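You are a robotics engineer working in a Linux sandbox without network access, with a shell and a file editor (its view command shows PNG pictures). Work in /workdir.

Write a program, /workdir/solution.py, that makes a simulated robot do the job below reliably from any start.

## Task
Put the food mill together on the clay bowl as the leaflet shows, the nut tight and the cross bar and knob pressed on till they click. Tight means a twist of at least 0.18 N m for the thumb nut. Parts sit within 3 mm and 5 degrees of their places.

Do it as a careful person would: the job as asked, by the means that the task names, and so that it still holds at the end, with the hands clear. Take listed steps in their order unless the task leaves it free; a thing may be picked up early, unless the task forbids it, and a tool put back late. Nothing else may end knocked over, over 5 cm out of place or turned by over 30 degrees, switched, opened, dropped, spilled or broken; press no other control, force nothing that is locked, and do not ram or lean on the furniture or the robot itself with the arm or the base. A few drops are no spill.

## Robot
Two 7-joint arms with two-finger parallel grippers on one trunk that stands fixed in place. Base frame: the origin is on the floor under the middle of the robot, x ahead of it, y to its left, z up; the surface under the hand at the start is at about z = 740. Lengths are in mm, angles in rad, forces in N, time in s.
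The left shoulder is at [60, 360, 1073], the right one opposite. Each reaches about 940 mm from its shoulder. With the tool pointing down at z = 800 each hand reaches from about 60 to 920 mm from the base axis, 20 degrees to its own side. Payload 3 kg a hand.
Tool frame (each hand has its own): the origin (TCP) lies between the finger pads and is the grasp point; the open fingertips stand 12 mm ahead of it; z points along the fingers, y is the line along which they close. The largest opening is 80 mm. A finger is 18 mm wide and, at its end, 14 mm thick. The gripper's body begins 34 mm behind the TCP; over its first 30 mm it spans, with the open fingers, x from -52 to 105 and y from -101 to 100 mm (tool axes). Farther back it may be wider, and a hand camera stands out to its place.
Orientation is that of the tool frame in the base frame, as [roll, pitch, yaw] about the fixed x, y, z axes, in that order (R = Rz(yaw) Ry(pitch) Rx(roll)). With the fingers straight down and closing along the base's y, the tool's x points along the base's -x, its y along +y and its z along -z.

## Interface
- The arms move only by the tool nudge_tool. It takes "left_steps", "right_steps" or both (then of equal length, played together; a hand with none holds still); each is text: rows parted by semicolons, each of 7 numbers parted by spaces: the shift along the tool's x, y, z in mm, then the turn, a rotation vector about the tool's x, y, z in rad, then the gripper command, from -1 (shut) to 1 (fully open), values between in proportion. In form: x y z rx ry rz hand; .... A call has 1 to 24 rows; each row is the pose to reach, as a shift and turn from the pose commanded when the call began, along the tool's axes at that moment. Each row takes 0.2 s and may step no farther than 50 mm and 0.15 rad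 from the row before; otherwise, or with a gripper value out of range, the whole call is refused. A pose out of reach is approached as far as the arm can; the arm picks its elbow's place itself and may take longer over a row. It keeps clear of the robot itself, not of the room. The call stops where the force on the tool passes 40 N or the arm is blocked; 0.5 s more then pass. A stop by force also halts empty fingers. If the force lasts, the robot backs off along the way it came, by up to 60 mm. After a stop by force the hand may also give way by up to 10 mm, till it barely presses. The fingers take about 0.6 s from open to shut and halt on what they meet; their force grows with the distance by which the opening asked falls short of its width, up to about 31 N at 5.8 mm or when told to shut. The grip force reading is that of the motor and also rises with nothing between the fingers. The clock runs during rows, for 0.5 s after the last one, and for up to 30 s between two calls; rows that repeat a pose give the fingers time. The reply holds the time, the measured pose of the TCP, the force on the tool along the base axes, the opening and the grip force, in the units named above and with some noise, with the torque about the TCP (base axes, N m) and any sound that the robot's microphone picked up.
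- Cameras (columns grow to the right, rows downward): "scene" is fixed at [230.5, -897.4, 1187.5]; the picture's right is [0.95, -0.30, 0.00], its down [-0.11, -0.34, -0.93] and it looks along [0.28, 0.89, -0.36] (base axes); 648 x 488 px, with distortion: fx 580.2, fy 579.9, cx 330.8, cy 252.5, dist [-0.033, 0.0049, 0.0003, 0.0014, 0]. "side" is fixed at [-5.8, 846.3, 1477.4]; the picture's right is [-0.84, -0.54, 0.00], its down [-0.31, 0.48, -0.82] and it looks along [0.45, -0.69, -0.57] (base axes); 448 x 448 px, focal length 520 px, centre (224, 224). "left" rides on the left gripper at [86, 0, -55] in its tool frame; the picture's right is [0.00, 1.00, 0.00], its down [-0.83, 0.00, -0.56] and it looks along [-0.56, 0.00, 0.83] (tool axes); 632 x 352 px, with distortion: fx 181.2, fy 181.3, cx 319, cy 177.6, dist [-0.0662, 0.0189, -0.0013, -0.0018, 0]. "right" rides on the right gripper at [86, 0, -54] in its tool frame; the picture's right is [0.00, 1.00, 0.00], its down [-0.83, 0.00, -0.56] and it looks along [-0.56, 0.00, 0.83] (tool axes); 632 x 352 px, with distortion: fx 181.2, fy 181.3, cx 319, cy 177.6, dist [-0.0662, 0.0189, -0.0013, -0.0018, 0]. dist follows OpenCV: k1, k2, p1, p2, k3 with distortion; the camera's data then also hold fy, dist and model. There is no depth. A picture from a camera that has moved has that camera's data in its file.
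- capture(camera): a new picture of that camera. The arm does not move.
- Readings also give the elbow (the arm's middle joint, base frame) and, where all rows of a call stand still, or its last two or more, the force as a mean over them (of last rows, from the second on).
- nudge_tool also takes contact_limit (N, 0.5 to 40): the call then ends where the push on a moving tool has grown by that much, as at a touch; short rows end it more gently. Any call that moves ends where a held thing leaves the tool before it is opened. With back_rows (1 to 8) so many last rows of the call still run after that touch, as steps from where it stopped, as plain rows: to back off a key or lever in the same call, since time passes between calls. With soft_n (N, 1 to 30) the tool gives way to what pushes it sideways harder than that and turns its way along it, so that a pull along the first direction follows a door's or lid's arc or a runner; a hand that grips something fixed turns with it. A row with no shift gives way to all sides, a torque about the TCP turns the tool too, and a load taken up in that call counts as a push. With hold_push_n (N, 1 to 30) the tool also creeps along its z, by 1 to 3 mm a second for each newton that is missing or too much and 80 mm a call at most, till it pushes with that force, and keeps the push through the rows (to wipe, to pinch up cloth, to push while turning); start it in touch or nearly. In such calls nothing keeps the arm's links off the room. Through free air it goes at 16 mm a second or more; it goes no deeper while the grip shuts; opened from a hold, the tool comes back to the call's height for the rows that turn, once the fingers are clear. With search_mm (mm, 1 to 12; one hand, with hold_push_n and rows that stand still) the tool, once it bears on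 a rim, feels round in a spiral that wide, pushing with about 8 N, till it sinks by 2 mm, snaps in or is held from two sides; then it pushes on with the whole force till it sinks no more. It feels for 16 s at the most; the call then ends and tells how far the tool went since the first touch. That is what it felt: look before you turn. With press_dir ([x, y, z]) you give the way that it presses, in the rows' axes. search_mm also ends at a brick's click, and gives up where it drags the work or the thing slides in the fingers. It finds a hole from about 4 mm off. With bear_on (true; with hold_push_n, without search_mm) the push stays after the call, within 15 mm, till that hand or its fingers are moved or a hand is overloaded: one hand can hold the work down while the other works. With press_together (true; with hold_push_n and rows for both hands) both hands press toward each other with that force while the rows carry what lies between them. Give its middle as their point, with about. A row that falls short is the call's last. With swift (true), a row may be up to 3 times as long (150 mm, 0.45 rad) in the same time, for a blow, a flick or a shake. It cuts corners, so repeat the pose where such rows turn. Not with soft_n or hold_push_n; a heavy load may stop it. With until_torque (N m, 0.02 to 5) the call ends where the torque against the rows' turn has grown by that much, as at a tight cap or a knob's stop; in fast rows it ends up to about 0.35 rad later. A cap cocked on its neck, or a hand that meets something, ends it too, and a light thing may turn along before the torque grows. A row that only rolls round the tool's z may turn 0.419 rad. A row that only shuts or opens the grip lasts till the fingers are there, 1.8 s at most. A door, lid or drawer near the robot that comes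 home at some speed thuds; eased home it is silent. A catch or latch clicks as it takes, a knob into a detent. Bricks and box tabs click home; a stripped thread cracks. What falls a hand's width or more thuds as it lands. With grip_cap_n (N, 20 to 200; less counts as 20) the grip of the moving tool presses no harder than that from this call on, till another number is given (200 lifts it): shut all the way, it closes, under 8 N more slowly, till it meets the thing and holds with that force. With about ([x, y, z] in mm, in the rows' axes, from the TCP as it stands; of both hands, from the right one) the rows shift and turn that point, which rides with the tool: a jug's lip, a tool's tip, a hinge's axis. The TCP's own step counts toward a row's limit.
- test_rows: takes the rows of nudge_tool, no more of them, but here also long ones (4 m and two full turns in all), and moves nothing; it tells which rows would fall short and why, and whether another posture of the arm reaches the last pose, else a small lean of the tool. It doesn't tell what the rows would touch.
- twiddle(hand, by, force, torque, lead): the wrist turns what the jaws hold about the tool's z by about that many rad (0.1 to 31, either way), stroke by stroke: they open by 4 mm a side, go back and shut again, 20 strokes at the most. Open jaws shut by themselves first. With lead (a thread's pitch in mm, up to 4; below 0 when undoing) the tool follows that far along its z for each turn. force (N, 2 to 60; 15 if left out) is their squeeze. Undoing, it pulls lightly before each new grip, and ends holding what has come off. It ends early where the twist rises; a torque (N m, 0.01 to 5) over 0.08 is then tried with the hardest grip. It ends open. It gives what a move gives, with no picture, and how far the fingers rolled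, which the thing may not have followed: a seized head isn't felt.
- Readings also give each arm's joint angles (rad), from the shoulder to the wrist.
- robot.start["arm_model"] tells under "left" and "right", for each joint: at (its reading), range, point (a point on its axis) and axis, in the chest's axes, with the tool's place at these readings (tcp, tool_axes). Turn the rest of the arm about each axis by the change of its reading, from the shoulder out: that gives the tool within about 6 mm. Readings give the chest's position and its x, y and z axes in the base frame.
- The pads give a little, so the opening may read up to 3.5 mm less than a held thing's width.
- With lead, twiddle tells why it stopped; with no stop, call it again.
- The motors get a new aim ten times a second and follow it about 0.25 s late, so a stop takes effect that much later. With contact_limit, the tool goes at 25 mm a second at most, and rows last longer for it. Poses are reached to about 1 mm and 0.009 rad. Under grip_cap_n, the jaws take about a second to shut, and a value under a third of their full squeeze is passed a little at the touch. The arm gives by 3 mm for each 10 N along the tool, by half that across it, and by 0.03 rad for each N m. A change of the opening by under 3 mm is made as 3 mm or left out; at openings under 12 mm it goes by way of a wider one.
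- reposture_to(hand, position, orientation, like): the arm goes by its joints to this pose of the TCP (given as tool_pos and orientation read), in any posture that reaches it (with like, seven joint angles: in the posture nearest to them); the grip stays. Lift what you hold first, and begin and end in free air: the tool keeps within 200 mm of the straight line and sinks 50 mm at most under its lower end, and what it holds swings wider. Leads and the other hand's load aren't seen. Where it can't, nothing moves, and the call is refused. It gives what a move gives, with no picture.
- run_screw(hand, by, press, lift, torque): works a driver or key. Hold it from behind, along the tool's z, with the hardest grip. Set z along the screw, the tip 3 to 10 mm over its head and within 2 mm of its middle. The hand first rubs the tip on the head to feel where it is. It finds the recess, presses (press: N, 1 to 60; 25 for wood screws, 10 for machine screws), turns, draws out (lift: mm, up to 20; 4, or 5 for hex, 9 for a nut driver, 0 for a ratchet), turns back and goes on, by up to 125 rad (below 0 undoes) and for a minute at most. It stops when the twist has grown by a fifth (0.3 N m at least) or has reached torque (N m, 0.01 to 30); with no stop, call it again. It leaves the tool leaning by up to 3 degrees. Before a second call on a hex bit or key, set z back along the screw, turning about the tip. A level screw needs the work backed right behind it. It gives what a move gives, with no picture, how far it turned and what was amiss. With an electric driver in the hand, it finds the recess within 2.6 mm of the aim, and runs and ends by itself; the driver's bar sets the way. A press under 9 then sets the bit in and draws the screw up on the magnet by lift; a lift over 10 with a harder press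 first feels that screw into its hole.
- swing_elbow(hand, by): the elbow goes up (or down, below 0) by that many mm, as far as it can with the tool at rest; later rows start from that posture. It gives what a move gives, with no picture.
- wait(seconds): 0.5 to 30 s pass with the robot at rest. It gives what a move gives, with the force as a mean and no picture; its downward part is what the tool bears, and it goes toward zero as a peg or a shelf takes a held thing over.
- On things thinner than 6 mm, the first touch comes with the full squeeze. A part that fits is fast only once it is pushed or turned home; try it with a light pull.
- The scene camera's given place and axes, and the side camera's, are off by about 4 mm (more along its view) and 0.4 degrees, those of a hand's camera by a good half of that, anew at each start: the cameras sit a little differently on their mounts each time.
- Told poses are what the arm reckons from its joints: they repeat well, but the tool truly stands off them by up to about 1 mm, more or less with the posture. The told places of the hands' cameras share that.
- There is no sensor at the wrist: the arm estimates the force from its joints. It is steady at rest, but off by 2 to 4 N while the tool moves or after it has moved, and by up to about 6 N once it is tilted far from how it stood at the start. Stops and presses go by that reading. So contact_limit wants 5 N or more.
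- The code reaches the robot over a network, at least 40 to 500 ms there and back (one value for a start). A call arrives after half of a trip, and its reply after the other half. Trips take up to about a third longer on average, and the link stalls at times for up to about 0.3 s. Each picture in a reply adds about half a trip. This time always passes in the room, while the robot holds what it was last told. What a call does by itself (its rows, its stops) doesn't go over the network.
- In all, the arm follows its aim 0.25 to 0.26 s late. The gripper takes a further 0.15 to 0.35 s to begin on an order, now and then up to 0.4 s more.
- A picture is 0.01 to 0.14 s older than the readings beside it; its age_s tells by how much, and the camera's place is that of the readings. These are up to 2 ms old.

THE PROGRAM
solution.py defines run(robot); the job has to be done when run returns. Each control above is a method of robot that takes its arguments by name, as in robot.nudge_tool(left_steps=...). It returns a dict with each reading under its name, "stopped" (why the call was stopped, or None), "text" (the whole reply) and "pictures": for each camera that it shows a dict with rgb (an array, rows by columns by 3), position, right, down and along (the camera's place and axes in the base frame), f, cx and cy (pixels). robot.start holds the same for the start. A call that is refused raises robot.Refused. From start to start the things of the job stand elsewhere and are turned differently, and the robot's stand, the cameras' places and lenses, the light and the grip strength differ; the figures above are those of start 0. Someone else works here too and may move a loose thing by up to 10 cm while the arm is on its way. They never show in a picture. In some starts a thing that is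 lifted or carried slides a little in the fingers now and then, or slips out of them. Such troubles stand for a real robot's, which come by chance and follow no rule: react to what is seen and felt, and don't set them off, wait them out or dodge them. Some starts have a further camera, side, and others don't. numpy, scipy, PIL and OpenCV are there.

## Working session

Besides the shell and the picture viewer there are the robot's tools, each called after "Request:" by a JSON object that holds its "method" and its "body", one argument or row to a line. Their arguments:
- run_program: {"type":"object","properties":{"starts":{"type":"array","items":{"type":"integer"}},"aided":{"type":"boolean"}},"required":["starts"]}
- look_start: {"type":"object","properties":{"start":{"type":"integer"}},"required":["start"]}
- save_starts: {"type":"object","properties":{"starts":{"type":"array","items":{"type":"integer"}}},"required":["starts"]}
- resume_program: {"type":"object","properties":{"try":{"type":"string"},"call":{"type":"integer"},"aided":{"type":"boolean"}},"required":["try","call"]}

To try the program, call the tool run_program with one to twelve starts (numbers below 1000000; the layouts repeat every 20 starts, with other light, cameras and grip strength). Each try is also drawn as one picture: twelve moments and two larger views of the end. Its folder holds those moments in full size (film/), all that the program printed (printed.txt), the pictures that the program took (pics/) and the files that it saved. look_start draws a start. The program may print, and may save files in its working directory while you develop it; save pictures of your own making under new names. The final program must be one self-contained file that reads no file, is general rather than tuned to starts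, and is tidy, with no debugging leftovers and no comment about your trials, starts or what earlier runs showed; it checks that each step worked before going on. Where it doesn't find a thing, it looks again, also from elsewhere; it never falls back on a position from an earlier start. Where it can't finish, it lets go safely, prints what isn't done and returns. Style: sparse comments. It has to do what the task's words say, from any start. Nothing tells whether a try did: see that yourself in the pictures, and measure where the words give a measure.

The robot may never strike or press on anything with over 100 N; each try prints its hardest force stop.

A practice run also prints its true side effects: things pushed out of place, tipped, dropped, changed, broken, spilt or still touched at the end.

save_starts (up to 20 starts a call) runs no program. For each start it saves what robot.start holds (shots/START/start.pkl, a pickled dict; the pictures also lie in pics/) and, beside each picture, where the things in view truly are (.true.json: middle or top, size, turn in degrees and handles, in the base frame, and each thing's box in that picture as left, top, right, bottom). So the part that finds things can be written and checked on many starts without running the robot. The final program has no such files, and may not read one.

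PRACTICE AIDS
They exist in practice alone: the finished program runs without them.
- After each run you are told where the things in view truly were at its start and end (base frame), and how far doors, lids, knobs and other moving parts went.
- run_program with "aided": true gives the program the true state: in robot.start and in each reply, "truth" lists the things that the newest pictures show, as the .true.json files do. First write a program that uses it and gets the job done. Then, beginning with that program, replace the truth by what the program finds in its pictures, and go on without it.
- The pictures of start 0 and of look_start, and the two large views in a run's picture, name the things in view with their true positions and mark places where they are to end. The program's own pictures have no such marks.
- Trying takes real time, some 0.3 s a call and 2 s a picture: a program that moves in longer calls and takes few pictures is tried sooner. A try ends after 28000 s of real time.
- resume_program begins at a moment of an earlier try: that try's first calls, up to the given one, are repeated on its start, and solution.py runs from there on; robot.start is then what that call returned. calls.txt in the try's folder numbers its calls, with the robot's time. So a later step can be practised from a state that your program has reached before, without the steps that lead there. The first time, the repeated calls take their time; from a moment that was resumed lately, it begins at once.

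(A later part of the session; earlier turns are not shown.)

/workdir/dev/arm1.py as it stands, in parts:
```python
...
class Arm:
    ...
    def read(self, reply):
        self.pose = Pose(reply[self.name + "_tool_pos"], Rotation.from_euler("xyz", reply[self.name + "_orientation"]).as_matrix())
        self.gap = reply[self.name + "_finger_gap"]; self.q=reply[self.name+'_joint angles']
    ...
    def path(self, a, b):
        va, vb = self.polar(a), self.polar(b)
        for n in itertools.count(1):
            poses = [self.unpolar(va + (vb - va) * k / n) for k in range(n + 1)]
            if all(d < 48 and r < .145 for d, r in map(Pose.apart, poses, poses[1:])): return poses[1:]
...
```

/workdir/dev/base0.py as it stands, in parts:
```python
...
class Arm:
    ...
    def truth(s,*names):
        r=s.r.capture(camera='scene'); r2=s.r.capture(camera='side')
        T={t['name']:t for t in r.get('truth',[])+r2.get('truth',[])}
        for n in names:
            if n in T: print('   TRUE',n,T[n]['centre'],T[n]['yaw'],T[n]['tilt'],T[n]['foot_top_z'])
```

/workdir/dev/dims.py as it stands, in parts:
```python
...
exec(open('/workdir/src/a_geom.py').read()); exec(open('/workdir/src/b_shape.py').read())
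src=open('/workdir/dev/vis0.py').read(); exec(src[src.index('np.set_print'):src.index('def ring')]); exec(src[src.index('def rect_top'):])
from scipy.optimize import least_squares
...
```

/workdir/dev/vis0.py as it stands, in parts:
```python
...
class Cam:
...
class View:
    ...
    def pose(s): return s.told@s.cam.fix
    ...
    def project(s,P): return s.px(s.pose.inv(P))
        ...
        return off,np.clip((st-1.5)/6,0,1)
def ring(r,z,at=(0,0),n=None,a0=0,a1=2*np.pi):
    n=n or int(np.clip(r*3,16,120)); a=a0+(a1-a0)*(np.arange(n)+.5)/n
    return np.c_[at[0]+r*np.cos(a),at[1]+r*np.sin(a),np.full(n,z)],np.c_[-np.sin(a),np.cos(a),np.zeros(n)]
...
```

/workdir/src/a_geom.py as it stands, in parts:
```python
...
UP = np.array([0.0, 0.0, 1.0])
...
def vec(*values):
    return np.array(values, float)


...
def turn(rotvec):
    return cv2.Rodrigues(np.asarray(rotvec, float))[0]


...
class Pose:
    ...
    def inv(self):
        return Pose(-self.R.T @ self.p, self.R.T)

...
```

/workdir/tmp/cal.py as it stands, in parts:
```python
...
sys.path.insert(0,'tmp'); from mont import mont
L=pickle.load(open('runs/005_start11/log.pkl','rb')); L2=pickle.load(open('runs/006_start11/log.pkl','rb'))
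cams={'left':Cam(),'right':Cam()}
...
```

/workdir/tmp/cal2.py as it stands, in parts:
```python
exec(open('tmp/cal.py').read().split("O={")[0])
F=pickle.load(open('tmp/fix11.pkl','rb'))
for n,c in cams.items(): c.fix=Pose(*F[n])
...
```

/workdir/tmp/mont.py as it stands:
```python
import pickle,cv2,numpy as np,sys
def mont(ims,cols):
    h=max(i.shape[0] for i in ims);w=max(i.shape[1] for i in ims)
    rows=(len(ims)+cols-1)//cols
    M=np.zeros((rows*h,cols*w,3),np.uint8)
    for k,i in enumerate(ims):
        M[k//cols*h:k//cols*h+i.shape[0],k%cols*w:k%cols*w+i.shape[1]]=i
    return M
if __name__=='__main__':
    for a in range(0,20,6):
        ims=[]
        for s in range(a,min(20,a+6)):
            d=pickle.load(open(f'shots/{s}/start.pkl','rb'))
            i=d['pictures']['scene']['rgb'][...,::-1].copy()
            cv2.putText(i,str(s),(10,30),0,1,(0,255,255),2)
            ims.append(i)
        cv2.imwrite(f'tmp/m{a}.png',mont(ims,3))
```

Request:
{"method": "run_program", "body": {
  "starts": [26,27,28,29,30,31,32,33,34,35,36,37],
  "aided": true
}}

```text
start 26: the program ran to its end; ended at 26 s after 21 calls; force stops 0; side effects: none; picture: runs/020_start26/film.png
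truly, at the start (base frame, mm): clay bowl middle [638.0, 16.0, 781.0], turned -89.0 degrees; mill hopper middle [621.0, 342.0, 780.0], turned -151.0 degrees; sieve disc middle [466.0, 51.0, 750.0], turned 180.0 degrees; mill paddle middle [868.0, 27.0, 786.0], turned 151.0 degrees; mill spring middle [683.0, -313.0, 757.0], turned -28.0 degrees; crank arm middle [687.0, -136.0, 753.0], turned -23.0 degrees; cross bar middle [541.0, -214.0, 759.0], turned -85.0 degrees; thumb nut middle [797.0, -389.0, 747.0], turned -118.0 degrees; crank knob middle [677.0, -433.0, 759.0], turned 36.0 degrees; wide drying board middle [503.0, -238.0, 748.0], turned -85.0 degrees
truly, at the end (base frame, mm): clay bowl middle [638.0, 16.0, 781.0], turned -89.0 degrees; mill hopper middle [621.0, 342.0, 780.0], turned -151.0 degrees; sieve disc middle [466.0, 51.0, 750.0], turned 180.0 degrees; mill paddle middle [868.0, 27.0, 786.0], turned 151.0 degrees; mill spring middle [683.0, -313.0, 757.0], turned -28.0 degrees; crank arm middle [687.0, -136.0, 753.0], turned -23.0 degrees; cross bar middle [541.0, -214.0, 759.0], turned -85.0 degrees; thumb nut middle [797.0, -389.0, 747.0], turned -118.0 degrees; crank knob middle [677.0, -433.0, 759.0], turned 36.0 degrees; wide drying board middle [503.0, -238.0, 748.0], turned -85.0 degrees

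start 27: the program ran to its end; ended at 28 s after 21 calls; force stops 0; side effects: none; picture: runs/020_start27/film.png
truly, at the start (base frame, mm): clay bowl middle [768.0, 62.0, 781.0], turned 75.0 degrees; mill hopper middle [763.0, 316.0, 780.0], turned 91.0 degrees; sieve disc middle [518.0, 347.0, 750.0], turned 114.0 degrees; mill paddle middle [549.0, 25.0, 786.0], turned -145.0 degrees; mill spring middle [464.0, -88.0, 757.0], turned -70.0 degrees; crank arm middle [481.0, -165.0, 758.0], turned 39.0 degrees; cross bar middle [614.0, -241.0, 759.0], turned -88.0 degrees; thumb nut middle [795.0, -232.0, 747.0], turned 22.0 degrees; crank knob middle [777.0, -354.0, 759.0], turned -71.0 degrees; wide drying board middle [575.0, -262.0, 748.0], turned -88.0 degrees
truly, at the end (base frame, mm): clay bowl middle [768.0, 62.0, 781.0], turned 75.0 degrees; mill hopper middle [763.0, 316.0, 780.0], turned 91.0 degrees; sieve disc middle [518.0, 347.0, 750.0], turned 114.0 degrees; mill paddle middle [549.0, 25.0, 786.0], turned -145.0 degrees; mill spring middle [464.0, -88.0, 757.0], turned -70.0 degrees; crank arm middle [481.0, -165.0, 758.0], turned 39.0 degrees; cross bar middle [614.0, -241.0, 759.0], turned -88.0 degrees; thumb nut middle [795.0, -232.0, 747.0], turned 22.0 degrees; crank knob middle [777.0, -354.0, 759.0], turned -71.0 degrees; wide drying board middle [575.0, -262.0, 748.0], turned -88.0 degrees

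start 28: the program ran to its end; ended at 30 s after 21 calls; force stops 0; side effects: none; picture: runs/020_start28/film.png
truly, at the start (base frame, mm): clay bowl middle [580.0, 38.0, 781.0], turned -82.0 degrees; mill hopper middle [677.0, 359.0, 780.0], turned 159.0 degrees; sieve disc middle [412.0, 270.0, 750.0], turned -91.0 degrees; mill paddle middle [621.0, -184.0, 786.0], turned 19.0 degrees; mill spring middle [346.0, -168.0, 757.0], turned 44.0 degrees; crank arm middle [353.0, 109.0, 753.0], turned -1.0 degrees; cross bar middle [490.0, -215.0, 759.0], turned -90.0 degrees; thumb nut middle [342.0, -286.0, 747.0], turned -114.0 degrees; crank knob middle [570.0, -314.0, 759.0], turned -135.0 degrees; wide drying board middle [450.0, -235.0, 748.0], turned -90.0 degrees; instruction leaflet middle [817.0, -329.0, 873.0], turned -92.0 degrees
truly, at the end (base frame, mm): clay bowl middle [580.0, 38.0, 781.0], turned -82.0 degrees; mill hopper middle [677.0, 359.0, 780.0], turned 159.0 degrees; sieve disc middle [412.0, 270.0, 750.0], turned -91.0 degrees; mill paddle middle [621.0, -184.0, 786.0], turned 19.0 degrees; mill spring middle [346.0, -168.0, 757.0], turned 44.0 degrees; crank arm middle [353.0, 109.0, 753.0], turned -1.0 degrees; cross bar middle [490.0, -215.0, 759.0], turned -90.0 degrees; thumb nut middle [342.0, -286.0, 747.0], turned -114.0 degrees; crank knob middle [570.0, -314.0, 759.0], turned -135.0 degrees; wide drying board middle [450.0, -235.0, 748.0], turned -90.0 degrees

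start 29: the program ran to its end; ended at 31 s after 21 calls; force stops 0; side effects: none; picture: runs/020_start29/film.png
truly, at the start (base frame, mm): clay bowl middle [532.0, 156.0, 781.0], turned -175.0 degrees; mill hopper middle [633.0, 432.0, 780.0], turned -175.0 degrees; sieve disc middle [409.0, 407.0, 750.0], turned -172.0 degrees; mill paddle middle [615.0, -111.0, 786.0], turned -21.0 degrees; mill spring middle [316.0, -90.0, 757.0], turned 19.0 degrees; crank arm middle [413.0, -145.0, 764.0], turned 27.0 degrees; cross bar middle [484.0, -131.0, 759.0], turned -91.0 degrees; thumb nut middle [621.0, -251.0, 747.0], turned 135.0 degrees; crank knob middle [518.0, -330.0, 759.0], turned -56.0 degrees; wide drying board middle [443.0, -150.0, 748.0], turned -91.0 degrees; instruction leaflet middle [852.0, -241.0, 873.0], turned -89.0 degrees
truly, at the end (base frame, mm): clay bowl middle [532.0, 156.0, 781.0], turned -175.0 degrees; mill hopper middle [633.0, 432.0, 780.0], turned -175.0 degrees; sieve disc middle [409.0, 407.0, 750.0], turned -172.0 degrees; mill paddle middle [615.0, -111.0, 786.0], turned -21.0 degrees; mill spring middle [316.0, -90.0, 757.0], turned 19.0 degrees; crank arm middle [413.0, -145.0, 764.0], turned 27.0 degrees; cross bar middle [484.0, -131.0, 759.0], turned -91.0 degrees; thumb nut middle [621.0, -251.0, 747.0], turned 135.0 degrees; crank knob middle [518.0, -330.0, 759.0], turned -56.0 degrees

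start 30: the program ran to its end; ended at 32 s after 21 calls; force stops 0; side effects: none; picture: runs/020_start30/film.png
truly, at the start (base frame, mm): clay bowl middle [609.0, 219.0, 781.0], turned 160.0 degrees; mill hopper middle [661.0, 596.0, 780.0], turned -129.0 degrees; sieve disc middle [372.0, 322.0, 750.0], turned 18.0 degrees; mill paddle middle [642.0, -134.0, 786.0], turned 9.0 degrees; mill spring middle [648.0, 25.0, 757.0], turned 26.0 degrees; crank arm middle [399.0, 131.0, 753.0], turned 48.0 degrees; cross bar middle [409.0, -41.0, 759.0], turned -88.0 degrees; thumb nut middle [412.0, -261.0, 747.0], turned 59.0 degrees; crank knob middle [533.0, -77.0, 759.0], turned 14.0 degrees; wide drying board middle [370.0, -62.0, 748.0], turned -88.0 degrees
truly, at the end (base frame, mm): clay bowl middle [609.0, 219.0, 781.0], turned 160.0 degrees; mill hopper middle [661.0, 596.0, 780.0], turned -129.0 degrees; sieve disc middle [372.0, 322.0, 750.0], turned 18.0 degrees; mill paddle middle [642.0, -134.0, 786.0], turned 9.0 degrees; mill spring middle [648.0, 25.0, 757.0], turned 26.0 degrees; crank arm middle [399.0, 131.0, 753.0], turned 48.0 degrees; cross bar middle [409.0, -41.0, 759.0], turned -88.0 degrees; thumb nut middle [412.0, -261.0, 747.0], turned 59.0 degrees; crank knob middle [533.0, -77.0, 759.0], turned 14.0 degrees

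start 31: the program ran to its end; ended at 28 s after 21 calls; force stops 0; side effects: none; picture: runs/020_start31/film.png
truly, at the start (base frame, mm): clay bowl middle [509.0, 87.0, 781.0], turned -96.0 degrees; mill hopper middle [672.0, 412.0, 780.0], turned 144.0 degrees; sieve disc middle [402.0, 306.0, 750.0], turned 14.0 degrees; mill paddle middle [578.0, -96.0, 786.0], turned -96.0 degrees; mill spring middle [456.0, -378.0, 757.0], turned 62.0 degrees; crank arm middle [272.0, -86.0, 753.0], turned -87.0 degrees; cross bar middle [437.0, -152.0, 759.0], turned -87.0 degrees; thumb nut middle [363.0, -416.0, 747.0], turned -45.0 degrees; crank knob middle [573.0, -192.0, 759.0], turned -104.0 degrees; instruction leaflet middle [806.0, -145.0, 873.0], turned -83.0 degrees; wide drying board middle [398.0, -174.0, 748.0], turned -87.0 degrees
truly, at the end (base frame, mm): clay bowl middle [509.0, 87.0, 781.0], turned -96.0 degrees; mill hopper middle [672.0, 412.0, 780.0], turned 144.0 degrees; sieve disc middle [402.0, 306.0, 750.0], turned 14.0 degrees; mill paddle middle [578.0, -96.0, 786.0], turned -96.0 degrees; mill spring middle [456.0, -378.0, 757.0], turned 62.0 degrees; crank arm middle [272.0, -86.0, 753.0], turned -87.0 degrees; cross bar middle [437.0, -152.0, 759.0], turned -87.0 degrees; thumb nut middle [363.0, -416.0, 747.0], turned -45.0 degrees; crank knob middle [573.0, -192.0, 759.0], turned -104.0 degrees

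start 32: the program ran to its end; ended at 34 s after 21 calls; force stops 0; side effects: none; picture: runs/020_start32/film.png
truly, at the start (base frame, mm): clay bowl middle [550.0, 130.0, 781.0], turned -90.0 degrees; mill hopper middle [672.0, 424.0, 780.0], turned -138.0 degrees; sieve disc middle [413.0, 368.0, 750.0], turned -81.0 degrees; mill paddle middle [623.0, -77.0, 786.0], turned -6.0 degrees; mill spring middle [640.0, -292.0, 757.0], turned 54.0 degrees; crank arm middle [368.0, -17.0, 760.0], turned 44.0 degrees; cross bar middle [478.0, -118.0, 759.0], turned -91.0 degrees; thumb nut middle [561.0, -283.0, 747.0], turned 71.0 degrees; crank knob middle [673.0, -192.0, 759.0], turned 61.0 degrees; instruction leaflet middle [839.0, -238.0, 873.0], turned -81.0 degrees; wide drying board middle [438.0, -137.0, 748.0], turned -91.0 degrees
truly, at the end (base frame, mm): clay bowl middle [550.0, 130.0, 781.0], turned -90.0 degrees; mill hopper middle [672.0, 424.0, 780.0], turned -138.0 degrees; sieve disc middle [413.0, 368.0, 750.0], turned -81.0 degrees; mill paddle middle [623.0, -77.0, 786.0], turned -6.0 degrees; mill spring middle [640.0, -292.0, 757.0], turned 54.0 degrees; crank arm middle [368.0, -17.0, 760.0], turned 44.0 degrees; cross bar middle [478.0, -118.0, 759.0], turned -91.0 degrees; thumb nut middle [561.0, -283.0, 747.0], turned 71.0 degrees; crank knob middle [673.0, -192.0, 759.0], turned 61.0 degrees

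start 33: the program ran to its end; ended at 35 s after 21 calls; force stops 0; side effects: none; picture: runs/020_start33/film.png
truly, at the start (base frame, mm): clay bowl middle [673.0, 138.0, 781.0], turned -90.0 degrees; mill hopper middle [738.0, 450.0, 780.0], turned 57.0 degrees; sieve disc middle [441.0, 266.0, 750.0], turned 76.0 degrees; mill paddle middle [622.0, -67.0, 786.0], turned -87.0 degrees; mill spring middle [724.0, -124.0, 757.0], turned 51.0 degrees; crank arm middle [395.0, -107.0, 768.0], turned -67.0 degrees; cross bar middle [474.0, -90.0, 759.0], turned -88.0 degrees; thumb nut middle [300.0, -196.0, 747.0], turned -129.0 degrees; crank knob middle [603.0, -191.0, 759.0], turned -28.0 degrees; wide drying board middle [434.0, -112.0, 748.0], turned -88.0 degrees; instruction leaflet middle [872.0, -234.0, 873.0], turned -88.0 degrees
truly, at the end (base frame, mm): clay bowl middle [673.0, 138.0, 781.0], turned -90.0 degrees; mill hopper middle [738.0, 450.0, 780.0], turned 57.0 degrees; sieve disc middle [441.0, 266.0, 750.0], turned 76.0 degrees; mill paddle middle [622.0, -67.0, 786.0], turned -87.0 degrees; mill spring middle [724.0, -124.0, 757.0], turned 51.0 degrees; crank arm middle [395.0, -107.0, 768.0], turned -67.0 degrees; cross bar middle [474.0, -90.0, 759.0], turned -88.0 degrees; thumb nut middle [300.0, -196.0, 747.0], turned -129.0 degrees; crank knob middle [603.0, -191.0, 759.0], turned -28.0 degrees

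start 34: the program ran to its end; ended at 32 s after 21 calls; force stops 0; side effects: none; picture: runs/020_start34/film.png
truly, at the start (base frame, mm): clay bowl middle [456.0, -5.0, 781.0], turned -178.0 degrees; mill hopper middle [670.0, 332.0, 780.0], turned 46.0 degrees; sieve disc middle [379.0, 180.0, 750.0], turned 112.0 degrees; mill paddle middle [661.0, 6.0, 786.0], turned -146.0 degrees; mill spring middle [370.0, -154.0, 764.0], turned -176.0 degrees; crank arm middle [431.0, -292.0, 767.0], turned -122.0 degrees; cross bar middle [487.0, -243.0, 759.0], turned -88.0 degrees; thumb nut middle [647.0, -218.0, 747.0], turned 158.0 degrees; crank knob middle [536.0, -501.0, 759.0], turned 24.0 degrees; wide drying board middle [447.0, -264.0, 748.0], turned -88.0 degrees; instruction leaflet middle [821.0, -389.0, 873.0], turned -96.0 degrees
truly, at the end (base frame, mm): clay bowl middle [456.0, -5.0, 781.0], turned -178.0 degrees; mill hopper middle [670.0, 332.0, 780.0], turned 46.0 degrees; sieve disc middle [379.0, 180.0, 750.0], turned 112.0 degrees; mill paddle middle [661.0, 6.0, 786.0], turned -146.0 degrees; mill spring middle [370.0, -154.0, 764.0], turned -176.0 degrees; crank arm middle [431.0, -292.0, 767.0], turned -122.0 degrees; cross bar middle [487.0, -243.0, 759.0], turned -88.0 degrees; thumb nut middle [647.0, -218.0, 747.0], turned 158.0 degrees; crank knob middle [536.0, -501.0, 759.0], turned 24.0 degrees; wide drying board middle [447.0, -264.0, 748.0], turned -88.0 degrees

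start 35: the program ran to its end; ended at 29 s after 21 calls; force stops 0; side effects: none; picture: runs/020_start35/film.png
truly, at the start (base frame, mm): clay bowl middle [572.0, 41.0, 781.0], turned -95.0 degrees; mill hopper middle [472.0, 355.0, 780.0], turned 3.0 degrees; sieve disc middle [389.0, 46.0, 750.0], turned -77.0 degrees; mill paddle middle [643.0, -188.0, 786.0], turned 174.0 degrees; mill spring middle [563.0, -118.0, 757.0], turned 94.0 degrees; crank arm middle [598.0, -398.0, 763.0], turned -16.0 degrees; cross bar middle [488.0, -223.0, 759.0], turned -90.0 degrees; thumb nut middle [634.0, -414.0, 747.0], turned 29.0 degrees; crank knob middle [327.0, -140.0, 759.0], turned 137.0 degrees; wide drying board middle [448.0, -242.0, 748.0], turned -90.0 degrees; instruction leaflet middle [849.0, -247.0, 873.0], turned -89.0 degrees
truly, at the end (base frame, mm): clay bowl middle [572.0, 41.0, 781.0], turned -95.0 degrees; mill hopper middle [472.0, 355.0, 780.0], turned 3.0 degrees; sieve disc middle [389.0, 46.0, 750.0], turned -77.0 degrees; mill paddle middle [643.0, -188.0, 786.0], turned 174.0 degrees; mill spring middle [563.0, -118.0, 757.0], turned 94.0 degrees; crank arm middle [598.0, -398.0, 763.0], turned -16.0 degrees; cross bar middle [488.0, -223.0, 759.0], turned -90.0 degrees; thumb nut middle [634.0, -414.0, 747.0], turned 29.0 degrees; crank knob middle [327.0, -140.0, 759.0], turned 137.0 degrees; wide drying board middle [448.0, -242.0, 748.0], turned -90.0 degrees

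start 36: the program ran to its end; ended at 29 s after 21 calls; force stops 0; side effects: none; picture: runs/020_start36/film.png
truly, at the start (base frame, mm): clay bowl middle [551.0, 23.0, 781.0], turned -175.0 degrees; mill hopper middle [458.0, 345.0, 780.0], turned 8.0 degrees; sieve disc middle [352.0, 22.0, 750.0], turned 115.0 degrees; mill paddle middle [564.0, -208.0, 786.0], turned 163.0 degrees; mill spring middle [285.0, -235.0, 757.0], turned 119.0 degrees; crank arm middle [487.0, -447.0, 753.0], turned -9.0 degrees; cross bar middle [440.0, -215.0, 759.0], turned -90.0 degrees; thumb nut middle [662.0, -326.0, 747.0], turned -139.0 degrees; crank knob middle [580.0, -378.0, 759.0], turned -38.0 degrees; instruction leaflet middle [810.0, -276.0, 873.0], turned -87.0 degrees; wide drying board middle [400.0, -235.0, 748.0], turned -90.0 degrees
truly, at the end (base frame, mm): clay bowl middle [551.0, 23.0, 781.0], turned -175.0 degrees; mill hopper middle [458.0, 345.0, 780.0], turned 8.0 degrees; sieve disc middle [352.0, 22.0, 750.0], turned 115.0 degrees; mill paddle middle [564.0, -208.0, 786.0], turned 163.0 degrees; mill spring middle [285.0, -235.0, 757.0], turned 119.0 degrees; crank arm middle [487.0, -447.0, 753.0], turned -9.0 degrees; cross bar middle [440.0, -215.0, 759.0], turned -90.0 degrees; thumb nut middle [662.0, -326.0, 747.0], turned -139.0 degrees; crank knob middle [580.0, -378.0, 759.0], turned -38.0 degrees; wide drying board middle [400.0, -235.0, 748.0], turned -90.0 degrees

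start 37: the program ran to its end; ended at 33 s after 21 calls; force stops 0; side effects: none; picture: runs/020_start37/film.png
truly, at the start (base frame, mm): clay bowl middle [590.0, 163.0, 781.0], turned -91.0 degrees; mill hopper middle [599.0, 508.0, 780.0], turned -136.0 degrees; sieve disc middle [487.0, 384.0, 750.0], turned -83.0 degrees; mill paddle middle [626.0, -8.0, 786.0], turned -90.0 degrees; mill spring middle [376.0, -90.0, 764.0], turned -143.0 degrees; crank arm middle [480.0, -266.0, 753.0], turned -170.0 degrees; cross bar middle [450.0, -87.0, 759.0], turned -88.0 degrees; thumb nut middle [688.0, -145.0, 747.0], turned 94.0 degrees; crank knob middle [539.0, -122.0, 759.0], turned 106.0 degrees; wide drying board middle [411.0, -108.0, 748.0], turned -88.0 degrees; instruction leaflet middle [839.0, -101.0, 873.0], turned -95.0 degrees
truly, at the end (base frame, mm): clay bowl middle [590.0, 163.0, 781.0], turned -91.0 degrees; mill hopper middle [599.0, 508.0, 780.0], turned -136.0 degrees; sieve disc middle [487.0, 384.0, 750.0], turned -83.0 degrees; mill paddle middle [626.0, -8.0, 786.0], turned -90.0 degrees; mill spring middle [376.0, -90.0, 764.0], turned -143.0 degrees; crank arm middle [480.0, -266.0, 753.0], turned -170.0 degrees; cross bar middle [450.0, -87.0, 759.0], turned -88.0 degrees; thumb nut middle [688.0, -145.0, 747.0], turned 94.0 degrees; crank knob middle [539.0, -122.0, 759.0], turned 106.0 degrees
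```

Request:
{"method": "run_program", "body": {
  "starts": [38,39],
  "aided": true
}}

```text
start 38: the program ran to its end; ended at 28 s after 21 calls; force stops 0; side effects: none; picture: runs/021_start38/film.png
truly, at the start (base frame, mm): clay bowl middle [495.0, 220.0, 781.0], turned 13.0 degrees; mill hopper middle [688.0, 567.0, 780.0], turned -92.0 degrees; sieve disc middle [694.0, 253.0, 750.0], turned -158.0 degrees; mill paddle middle [691.0, 47.0, 786.0], turned -95.0 degrees; mill spring middle [442.0, -85.0, 764.0], turned 164.0 degrees; crank arm middle [591.0, -274.0, 753.0], turned -107.0 degrees; cross bar middle [549.0, -46.0, 759.0], turned -93.0 degrees; thumb nut middle [695.0, -108.0, 747.0], turned 64.0 degrees; crank knob middle [460.0, -265.0, 759.0], turned 105.0 degrees; instruction leaflet middle [913.0, -101.0, 873.0], turned -93.0 degrees; wide drying board middle [508.0, -63.0, 748.0], turned -93.0 degrees
truly, at the end (base frame, mm): clay bowl middle [495.0, 220.0, 781.0], turned 13.0 degrees; mill hopper middle [688.0, 567.0, 780.0], turned -92.0 degrees; sieve disc middle [694.0, 253.0, 750.0], turned -158.0 degrees; mill paddle middle [691.0, 47.0, 786.0], turned -95.0 degrees; mill spring middle [442.0, -85.0, 764.0], turned 164.0 degrees; crank arm middle [591.0, -274.0, 753.0], turned -107.0 degrees; cross bar middle [549.0, -46.0, 759.0], turned -93.0 degrees; thumb nut middle [695.0, -108.0, 747.0], turned 64.0 degrees; crank knob middle [460.0, -265.0, 759.0], turned 105.0 degrees

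start 39: the program ran to its end; ended at 36 s after 21 calls; force stops 0; side effects: none; picture: runs/021_start39/film.png
truly, at the start (base frame, mm): clay bowl middle [660.0, 136.0, 781.0], turned -91.0 degrees; mill hopper middle [801.0, 395.0, 780.0], turned -101.0 degrees; sieve disc middle [536.0, 448.0, 750.0], turned 3.0 degrees; mill paddle middle [704.0, -62.0, 786.0], turned 72.0 degrees; mill spring middle [481.0, -259.0, 764.0], turned -154.0 degrees; crank arm middle [663.0, -305.0, 753.0], turned 121.0 degrees; cross bar middle [554.0, -99.0, 759.0], turned -78.0 degrees; thumb nut middle [739.0, -194.0, 747.0], turned -7.0 degrees; crank knob middle [539.0, -338.0, 759.0], turned -124.0 degrees; wide drying board middle [519.0, -126.0, 748.0], turned -78.0 degrees; instruction leaflet middle [889.0, -190.0, 873.0], turned -91.0 degrees
truly, at the end (base frame, mm): clay bowl middle [660.0, 136.0, 781.0], turned -91.0 degrees; mill hopper middle [801.0, 395.0, 780.0], turned -101.0 degrees; sieve disc middle [536.0, 448.0, 750.0], turned 3.0 degrees; mill paddle middle [704.0, -62.0, 786.0], turned 72.0 degrees; mill spring middle [481.0, -259.0, 764.0], turned -154.0 degrees; crank arm middle [663.0, -305.0, 753.0], turned 121.0 degrees; cross bar middle [554.0, -99.0, 759.0], turned -78.0 degrees; thumb nut middle [739.0, -194.0, 747.0], turned -7.0 degrees; crank knob middle [539.0, -338.0, 759.0], turned -124.0 degrees
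```

```bash
cd /workdir; ls -lt --time-style=full-iso runs | head -16 | cut -c33-; du -sh runs; df -h . | tail -1
```

```text
27-01-01 19:54:03.276268024 +0000 021_start39
27-01-01 19:53:58.912267840 +0000 021_start38
27-01-01 19:53:20.516266220 +0000 020_start29
27-01-01 19:53:19.384266172 +0000 020_start30
27-01-01 19:53:18.732266145 +0000 020_start36
27-01-01 19:53:18.452266133 +0000 020_start34
27-01-01 19:53:08.956265733 +0000 020_start33
27-01-01 19:53:05.908265604 +0000 020_start31
27-01-01 19:53:04.144265530 +0000 020_start27
27-01-01 19:53:03.964265522 +0000 020_start26
27-01-01 19:52:55.060265147 +0000 020_start32
27-01-01 19:52:55.028265145 +0000 020_start28
27-01-01 19:52:54.728265133 +0000 020_start37
27-01-01 19:52:53.112265064 +0000 020_start35
27-01-01 19:52:00.660262852 +0000 019_start23
579M	runs
/dev/vda        252G  2.0G   80G   3% /
```

```bash
cd /workdir && cat > dev/data.py <<'EOF'
import pickle,glob,numpy as np
NAMES={'clay bowl':'bowl','mill hopper':'hopper','sieve disc':'sieve','mill paddle':'paddle','mill spring':'spring','cross bar':'bar','crank arm':'crank','thumb nut':'nut','crank knob':'knob','instruction leaflet':'leaflet','wide drying board':'board'}
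def survey(s):
    L=pickle.load(open(glob.glob(f'/workdir/runs/0[12][019]_start{s}/log.pkl')[0],'rb'))
    T={}
    for e in L:
        for t in e.get('truth') or []: T[NAMES[t['name']]]=t
    return L,T
EOF
cat > tmp/s1.py <<'EOF'
import sys; sys.path[:0]=['dev','tmp']
from data import *; import cv2
from mont import mont
TT={}
for s in range(20,40):
    L,T=survey(s); TT[s%20]=T
    print(s,[ (k,T[k]['centre'][:2],T[k]['yaw']) for k in ('leaflet',) if k in T], len(T), [(k,t['tilt'],t['foot_top_z']) for k,t in T.items() if t['tilt']>0], [e['cam'] for e in L if e['tag']=='start'])
pickle.dump(TT,open('tmp/truth.pkl','wb'))
print(TT[0])
L,T=survey(int(sys.argv[1]))
cv2.imwrite('tmp/a.png',mont([np.ascontiguousarray(e['pic']['rgb'][::-1,::-1,::-1]) for e in L if e['cam'] in('left','right')],3))
EOF
python3 tmp/s1.py 27
```

```text
20 [('leaflet', [826.0, -193.0], -90.0)] 11 [] ['left', 'right', 'scene', 'side']
21 [('leaflet', [820.0, -145.0], -89.0)] 11 [] ['left', 'right', 'scene', 'side']
22 [('leaflet', [747.0, -328.0], -100.0)] 11 [] ['left', 'right', 'scene', 'side']
23 [('leaflet', [997.0, -119.0], -93.0)] 11 [] ['left', 'right', 'scene', 'side']
24 [('leaflet', [875.0, -150.0], -90.0)] 11 [('spring', 90, [736.0, 764.0])] ['left', 'right', 'scene', 'side']
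25 [('leaflet', [801.0, -224.0], -94.0)] 11 [] ['left', 'right', 'scene', 'side']
26 [('leaflet', [948.0, -333.0], -87.0)] 11 [] ['left', 'right', 'scene', 'side']
27 [('leaflet', [964.0, -299.0], -85.0)] 11 [('crank', 7, [740.0, 776.0])] ['left', 'right', 'scene', 'side']
28 [('leaflet', [817.0, -329.0], -92.0)] 11 [] ['left', 'right', 'scene', 'side']
29 [('leaflet', [852.0, -241.0], -89.0)] 11 [('crank', 8, [747.0, 782.0])] ['left', 'right', 'scene', 'side']
30 [('leaflet', [820.0, -130.0], -90.0)] 11 [] ['left', 'right', 'scene', 'side']
31 [('leaflet', [806.0, -145.0], -83.0)] 11 [] ['left', 'right', 'scene', 'side']
32 [('leaflet', [839.0, -238.0], -81.0)] 11 [] ['left', 'right', 'scene', 'side']
33 [('leaflet', [872.0, -234.0], -88.0)] 11 [] ['left', 'right', 'scene', 'side']
34 [('leaflet', [821.0, -389.0], -96.0)] 11 [('crank', 9, [747.0, 787.0])] ['left', 'right', 'scene', 'side']
35 [('leaflet', [849.0, -247.0], -89.0)] 11 [('crank', 12, [740.0, 785.0])] ['left', 'right', 'scene', 'side']
36 [('leaflet', [810.0, -276.0], -87.0)] 11 [] ['left', 'right', 'scene', 'side']
37 [('leaflet', [839.0, -101.0], -95.0)] 11 [] ['left', 'right', 'scene', 'side']
38 [('leaflet', [913.0, -101.0], -93.0)] 11 [] ['left', 'right', 'scene', 'side']
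39 [('leaflet', [889.0, -190.0], -91.0)] 11 [] ['left', 'right', 'scene', 'side']
{'bowl': {'name': 'clay bowl', 'centre': [462.0, 95.0, 781.0], 'size': [190.0, 190.0, 81.0], 'yaw': -90.0, 'tilt': 0, 'foot_top_z': [740.0, 821.0]}, 'hopper': {'name': 'mill hopper', 'centre': [576.0, 420.0, 780.0], 'size': [208.0, 295.0, 81.0], 'yaw': -176.0, 'tilt': 0, 'foot_top_z': [740.0, 821.0]}, 'sieve': {'name': 'sieve disc', 'centre': [353.0, 308.0, 750.0], 'size': [108.0, 108.0, 21.0], 'yaw': -17.0, 'tilt': 0, 'foot_top_z': [740.0, 761.0]}, 'paddle': {'name': 'mill paddle', 'centre': [580.0, -110.0, 786.0], 'size': [100.0, 100.0, 92.0], 'yaw': -90.0, 'tilt': 0, 'foot_top_z': [740.0, 832.0]}, 'spring': {'name': 'mill spring', 'centre': [275.0, -259.0, 757.0], 'size': [20.0, 19.0, 35.0], 'yaw': 86.0, 'tilt': 0, 'foot_top_z': [740.0, 775.0]}, 'crank': {'name': 'crank arm', 'centre': [664.0, -91.0, 753.0], 'size': [90.0, 21.0, 26.0], 'yaw': -77.0, 'tilt': 0, 'foot_top_z': [740.0, 766.0]}, 'bar': {'name': 'cross bar', 'centre': [468.0, -207.0, 759.0], 'size': [208.0, 24.0, 8.0], 'yaw': -96.0, 'tilt': 0, 'foot_top_z': [755.0, 763.0]}, 'nut': {'name': 'thumb nut', 'centre': [551.0, -404.0, 747.0], 'size': [26.0, 26.0, 15.0], 'yaw': 120.0, 'tilt': 0, 'foot_top_z': [740.0, 755.0]}, 'knob': {'name': 'crank knob', 'centre': [618.0, -319.0, 759.0], 'size': [32.0, 32.0, 38.0], 'yaw': -21.0, 'tilt': 0, 'foot_top_z': [740.0, 778.0]}, 'leaflet': {'name': 'instruction leaflet', 'centre': [826.0, -193.0, 873.0], 'size': [420.0, 193.0, 265.0], 'yaw': -90.0, 'tilt': 0, 'foot_top_z': [740.0, 1005.0]}, 'board': {'name': 'wide drying board', 'centre': [426.0, -223.0, 748.0], 'size': [270.0, 150.0, 17.0], 'yaw': -96.0, 'tilt': 0, 'foot_top_z': [740.0, 757.0]}}
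```

View /workdir/tmp/a.png

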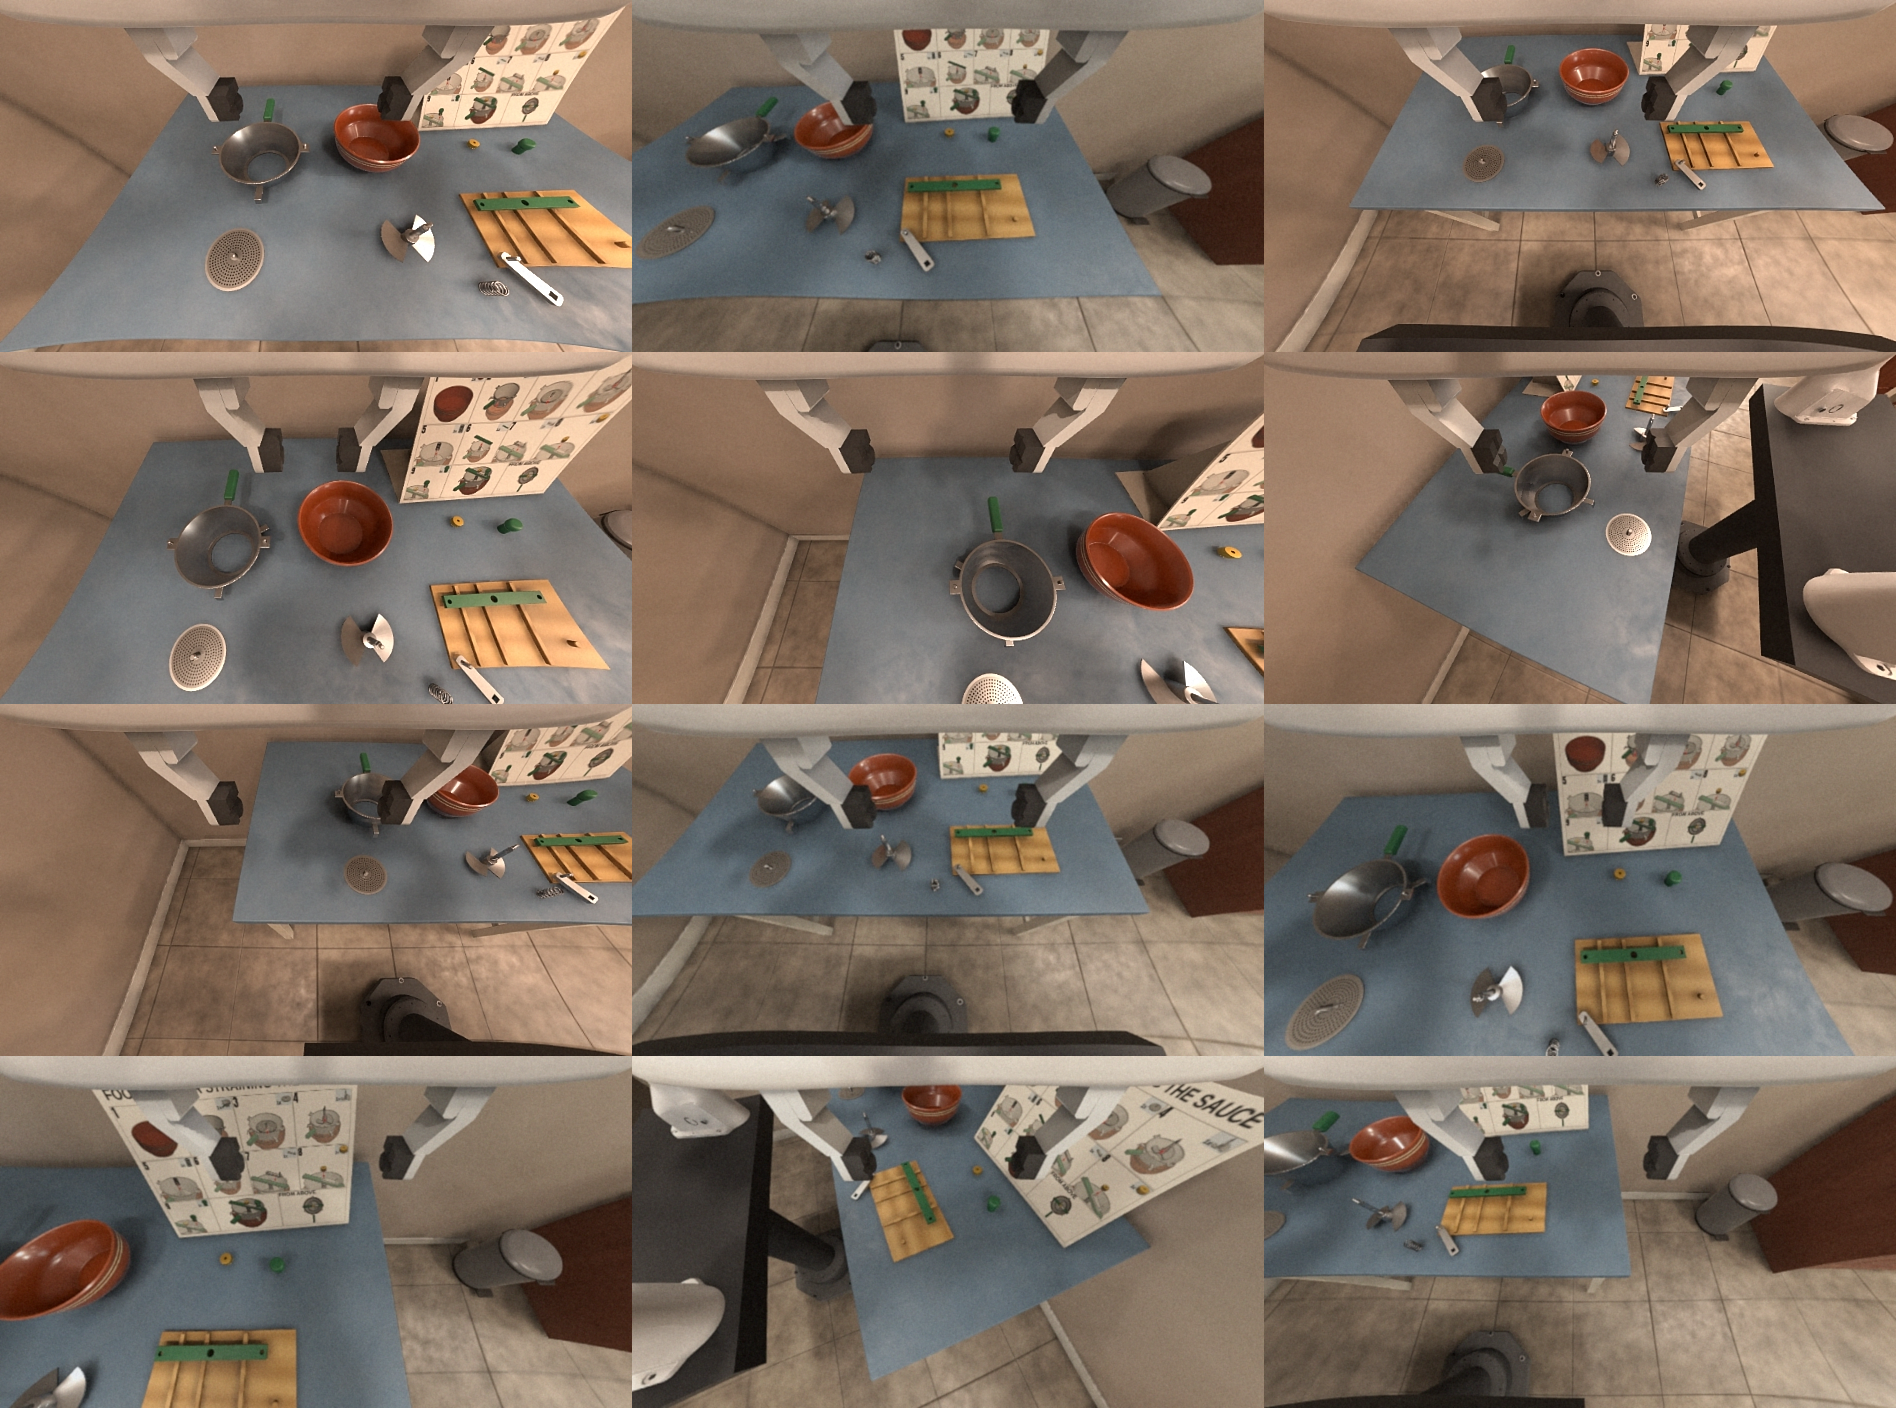

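```bash
cd /workdir
cat > tmp/col.py <<'EOF'
import sys; sys.path[:0]=['dev','tmp']
from data import *
src=open('dev/vis0.py').read(); exec(src[:src.index('def ring')])
import matplotlib
EOF
python3 -c "import matplotlib" 2>&1 | tail -1
cat > tmp/col.py <<'EOF'
import sys; sys.path[:0]=['dev','tmp']
from data import *
src=open('dev/vis0.py').read(); exec(src[:src.index('def ring')])
res={}
for s in range(20,40):
    L,T=survey(s)
    def at(n,d,z):
        t=T[n]; return np.array([*t['centre'][:2],z])+turn(np.radians(t['yaw'])*UP)@vec(*d,0)
    pts=dict(nut=[at('nut',(8,0),755),at('nut',(-8,0),755)],knob=[at('knob',(0,0),772)],bar=[at('bar',(50,0),763),at('bar',(-50,0),763)],board=[at('board',(110,30),747),at('board',(50,-30),747)],bowl=[at('bowl',(0,0),770),at('bowl',(40,0),810)],
      crank=[at('crank',(0,0),T['crank']['centre'][2]-5)],sieve=[at('sieve',(48,0),742),at('sieve',(-48,0),742)],paddle=[at('paddle',(20,25),750),at('paddle',(-20,-25),750)],spring=[at('spring',(0,0),T['spring']['centre'][2])],
      table=[at('bowl',(0,0),740)+d for d in ((-130,0,0),)]+[at('knob',(0,0),740)+(-40,0,0),at('sieve',(0,0),740)+(0,90,0)],leaf=[at('leaflet',(0,-60),790),at('leaflet',(100,-60),790)],hopper=[at('hopper',(70,42),790),at('hopper',(-70,42),790)])
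    for cam in ('left','right'):
        V=[View(e['pic'],Cam()) for e in L if e['cam']==cam]
        ab=[]
        for v in V:
            l=np.log(cv2.GaussianBlur(v.rgb.astype(np.float32),(0,0),.7)+6); v.ab=np.dstack([l[...,0]-l[...,2],l[...,1]-(l[...,0]+l[...,2])/2,l[...,1]]); ab.append(v.ab[:222:3,::3].reshape(-1,3))
        ab=np.vstack(ab); a0=np.percentile(ab[:,0],15); ref=np.median(ab[ab[:,0]<a0+.05],0); res.setdefault('ref',[]).append(ref)
        for v in V:
            for n,P in pts.items():
                for p in P:
                    u,w=v.project(p)
                    if v.pose.inv(p)[2]>100 and 100<u<532 and 3<w<222: res.setdefault(n,[]).append(v.ab[int(w+.5),int(u+.5)]-ref)
for n,a in res.items():
    a=np.array(a); print('%-7s'%n,len(a),'a',np.percentile(a[:,0],[2,10,50,90,98]),'b',np.percentile(a[:,1],[2,10,50,90,98]),'l',np.percentile(a[:,2],[2,50,98]))
EOF
python3 tmp/col.py
```

```text
ModuleNotFoundError: No module named 'matplotlib'
ref     40 a [-0.18 -0.16 -0.1  -0.06 -0.02] b [-0.01  0.    0.02  0.03  0.04] l [4.34 4.59 4.84]
crank   109 a [0.13 0.25 0.32 0.37 0.39] b [-0.02 -0.02 -0.01 -0.    0.01] l [-0.19  0.33  0.93]
paddle  257 a [0.1  0.2  0.36 0.44 0.72] b [-0.1  -0.04 -0.02 -0.01  0.01] l [-0.66 -0.11  0.98]
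leaf    157 a [0.27 0.3  0.34 0.38 0.43] b [-0.02 -0.01  0.    0.13  0.2 ] l [-0.59  0.13  0.71]
hopper  178 a [0.   0.07 0.18 0.33 0.38] b [-0.04 -0.03 -0.02 -0.01  0.01] l [-1.06 -0.5   0.2 ]
nut     213 a [0.37 0.66 1.05 1.21 1.31] b [0.01 0.08 0.2  0.24 0.29] l [-0.18  0.21  0.8 ]
bar     248 a [-0.01  0.02  0.09  0.2   0.24] b [0.18 0.26 0.44 0.5  0.52] l [-0.28 -0.02  0.33]
board   233 a [0.62 0.8  0.89 0.97 1.02] b [0.01 0.06 0.08 0.1  0.11] l [-0.08  0.31  0.58]
bowl    236 a [0.71 0.97 1.42 1.83 1.96] b [-0.18 -0.16 -0.12 -0.04 -0.  ] l [-1.37 -0.7  -0.07]
sieve   202 a [0.09 0.18 0.32 0.37 0.39] b [-0.04 -0.02 -0.01 -0.01  0.  ] l [-0.38  0.02  0.97]
spring  107 a [0.06 0.19 0.25 0.34 0.71] b [-0.04 -0.03 -0.02 -0.    0.02] l [-1.16 -0.27  0.22]
table   328 a [-0.04 -0.02  0.01  0.08  0.41] b [-0.02 -0.01 -0.    0.01  0.01] l [-0.24  0.06  0.34]
knob    116 a [0.02 0.04 0.08 0.16 0.2 ] b [0.24 0.3  0.42 0.48 0.51] l [-0.27 -0.07  0.26]
```

```bash
cd /workdir && cat > tmp/sp.py <<'EOF'
import sys; sys.path[:0]=['dev','tmp']
from data import *
from mont import mont
src=open('dev/vis0.py').read(); exec(src[:src.index('def ring')])
fx=pickle.load(open('tmp/fix11.pkl','rb')); print(fx)
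ims=[]
for run in ('005_start11','006_start11','008_start11'):
    for i,e in enumerate(pickle.load(open(f'runs/{run}/log.pkl','rb'))):
        if 'spr' in e['tag'] and e['cam'] in('left','right'):
            v=View(e['pic'],Cam()); P=vec(456,-378,757) if run[:3]!='008' else e['p']-15*UP
            u,w=v.project(P); d=v.pose.inv(P)[2]; h=26*181/d; s=190/h
            im=cv2.warpAffine(np.ascontiguousarray(v.rgb[...,::-1]),np.array([[-1/s,0,u+h],[0,-1/s,w+h]]),(380,380),flags=cv2.INTER_CUBIC|cv2.WARP_INVERSE_MAP)
            im=np.clip(im*1.4,0,255).astype(np.uint8); cv2.putText(im,f'{run[:3]} {i} {e["tag"]} d{d:.0f}',(5,20),0,.6,(0,255,255),1); ims.append(im)
cv2.imwrite('tmp/a.png',mont(ims[:10],5))
EOF
python3 tmp/sp.py
```

```text
{'left': (array([0.56, 1.65, 3.44]), array([[ 1., -0.,  0.],
       [ 0.,  1.,  0.],
       [-0., -0.,  1.]])), 'right': (array([-0.87, -1.72, -0.63]), array([[ 1., -0.,  0.],
       [ 0.,  1.,  0.],
       [-0., -0.,  1.]]))}
```

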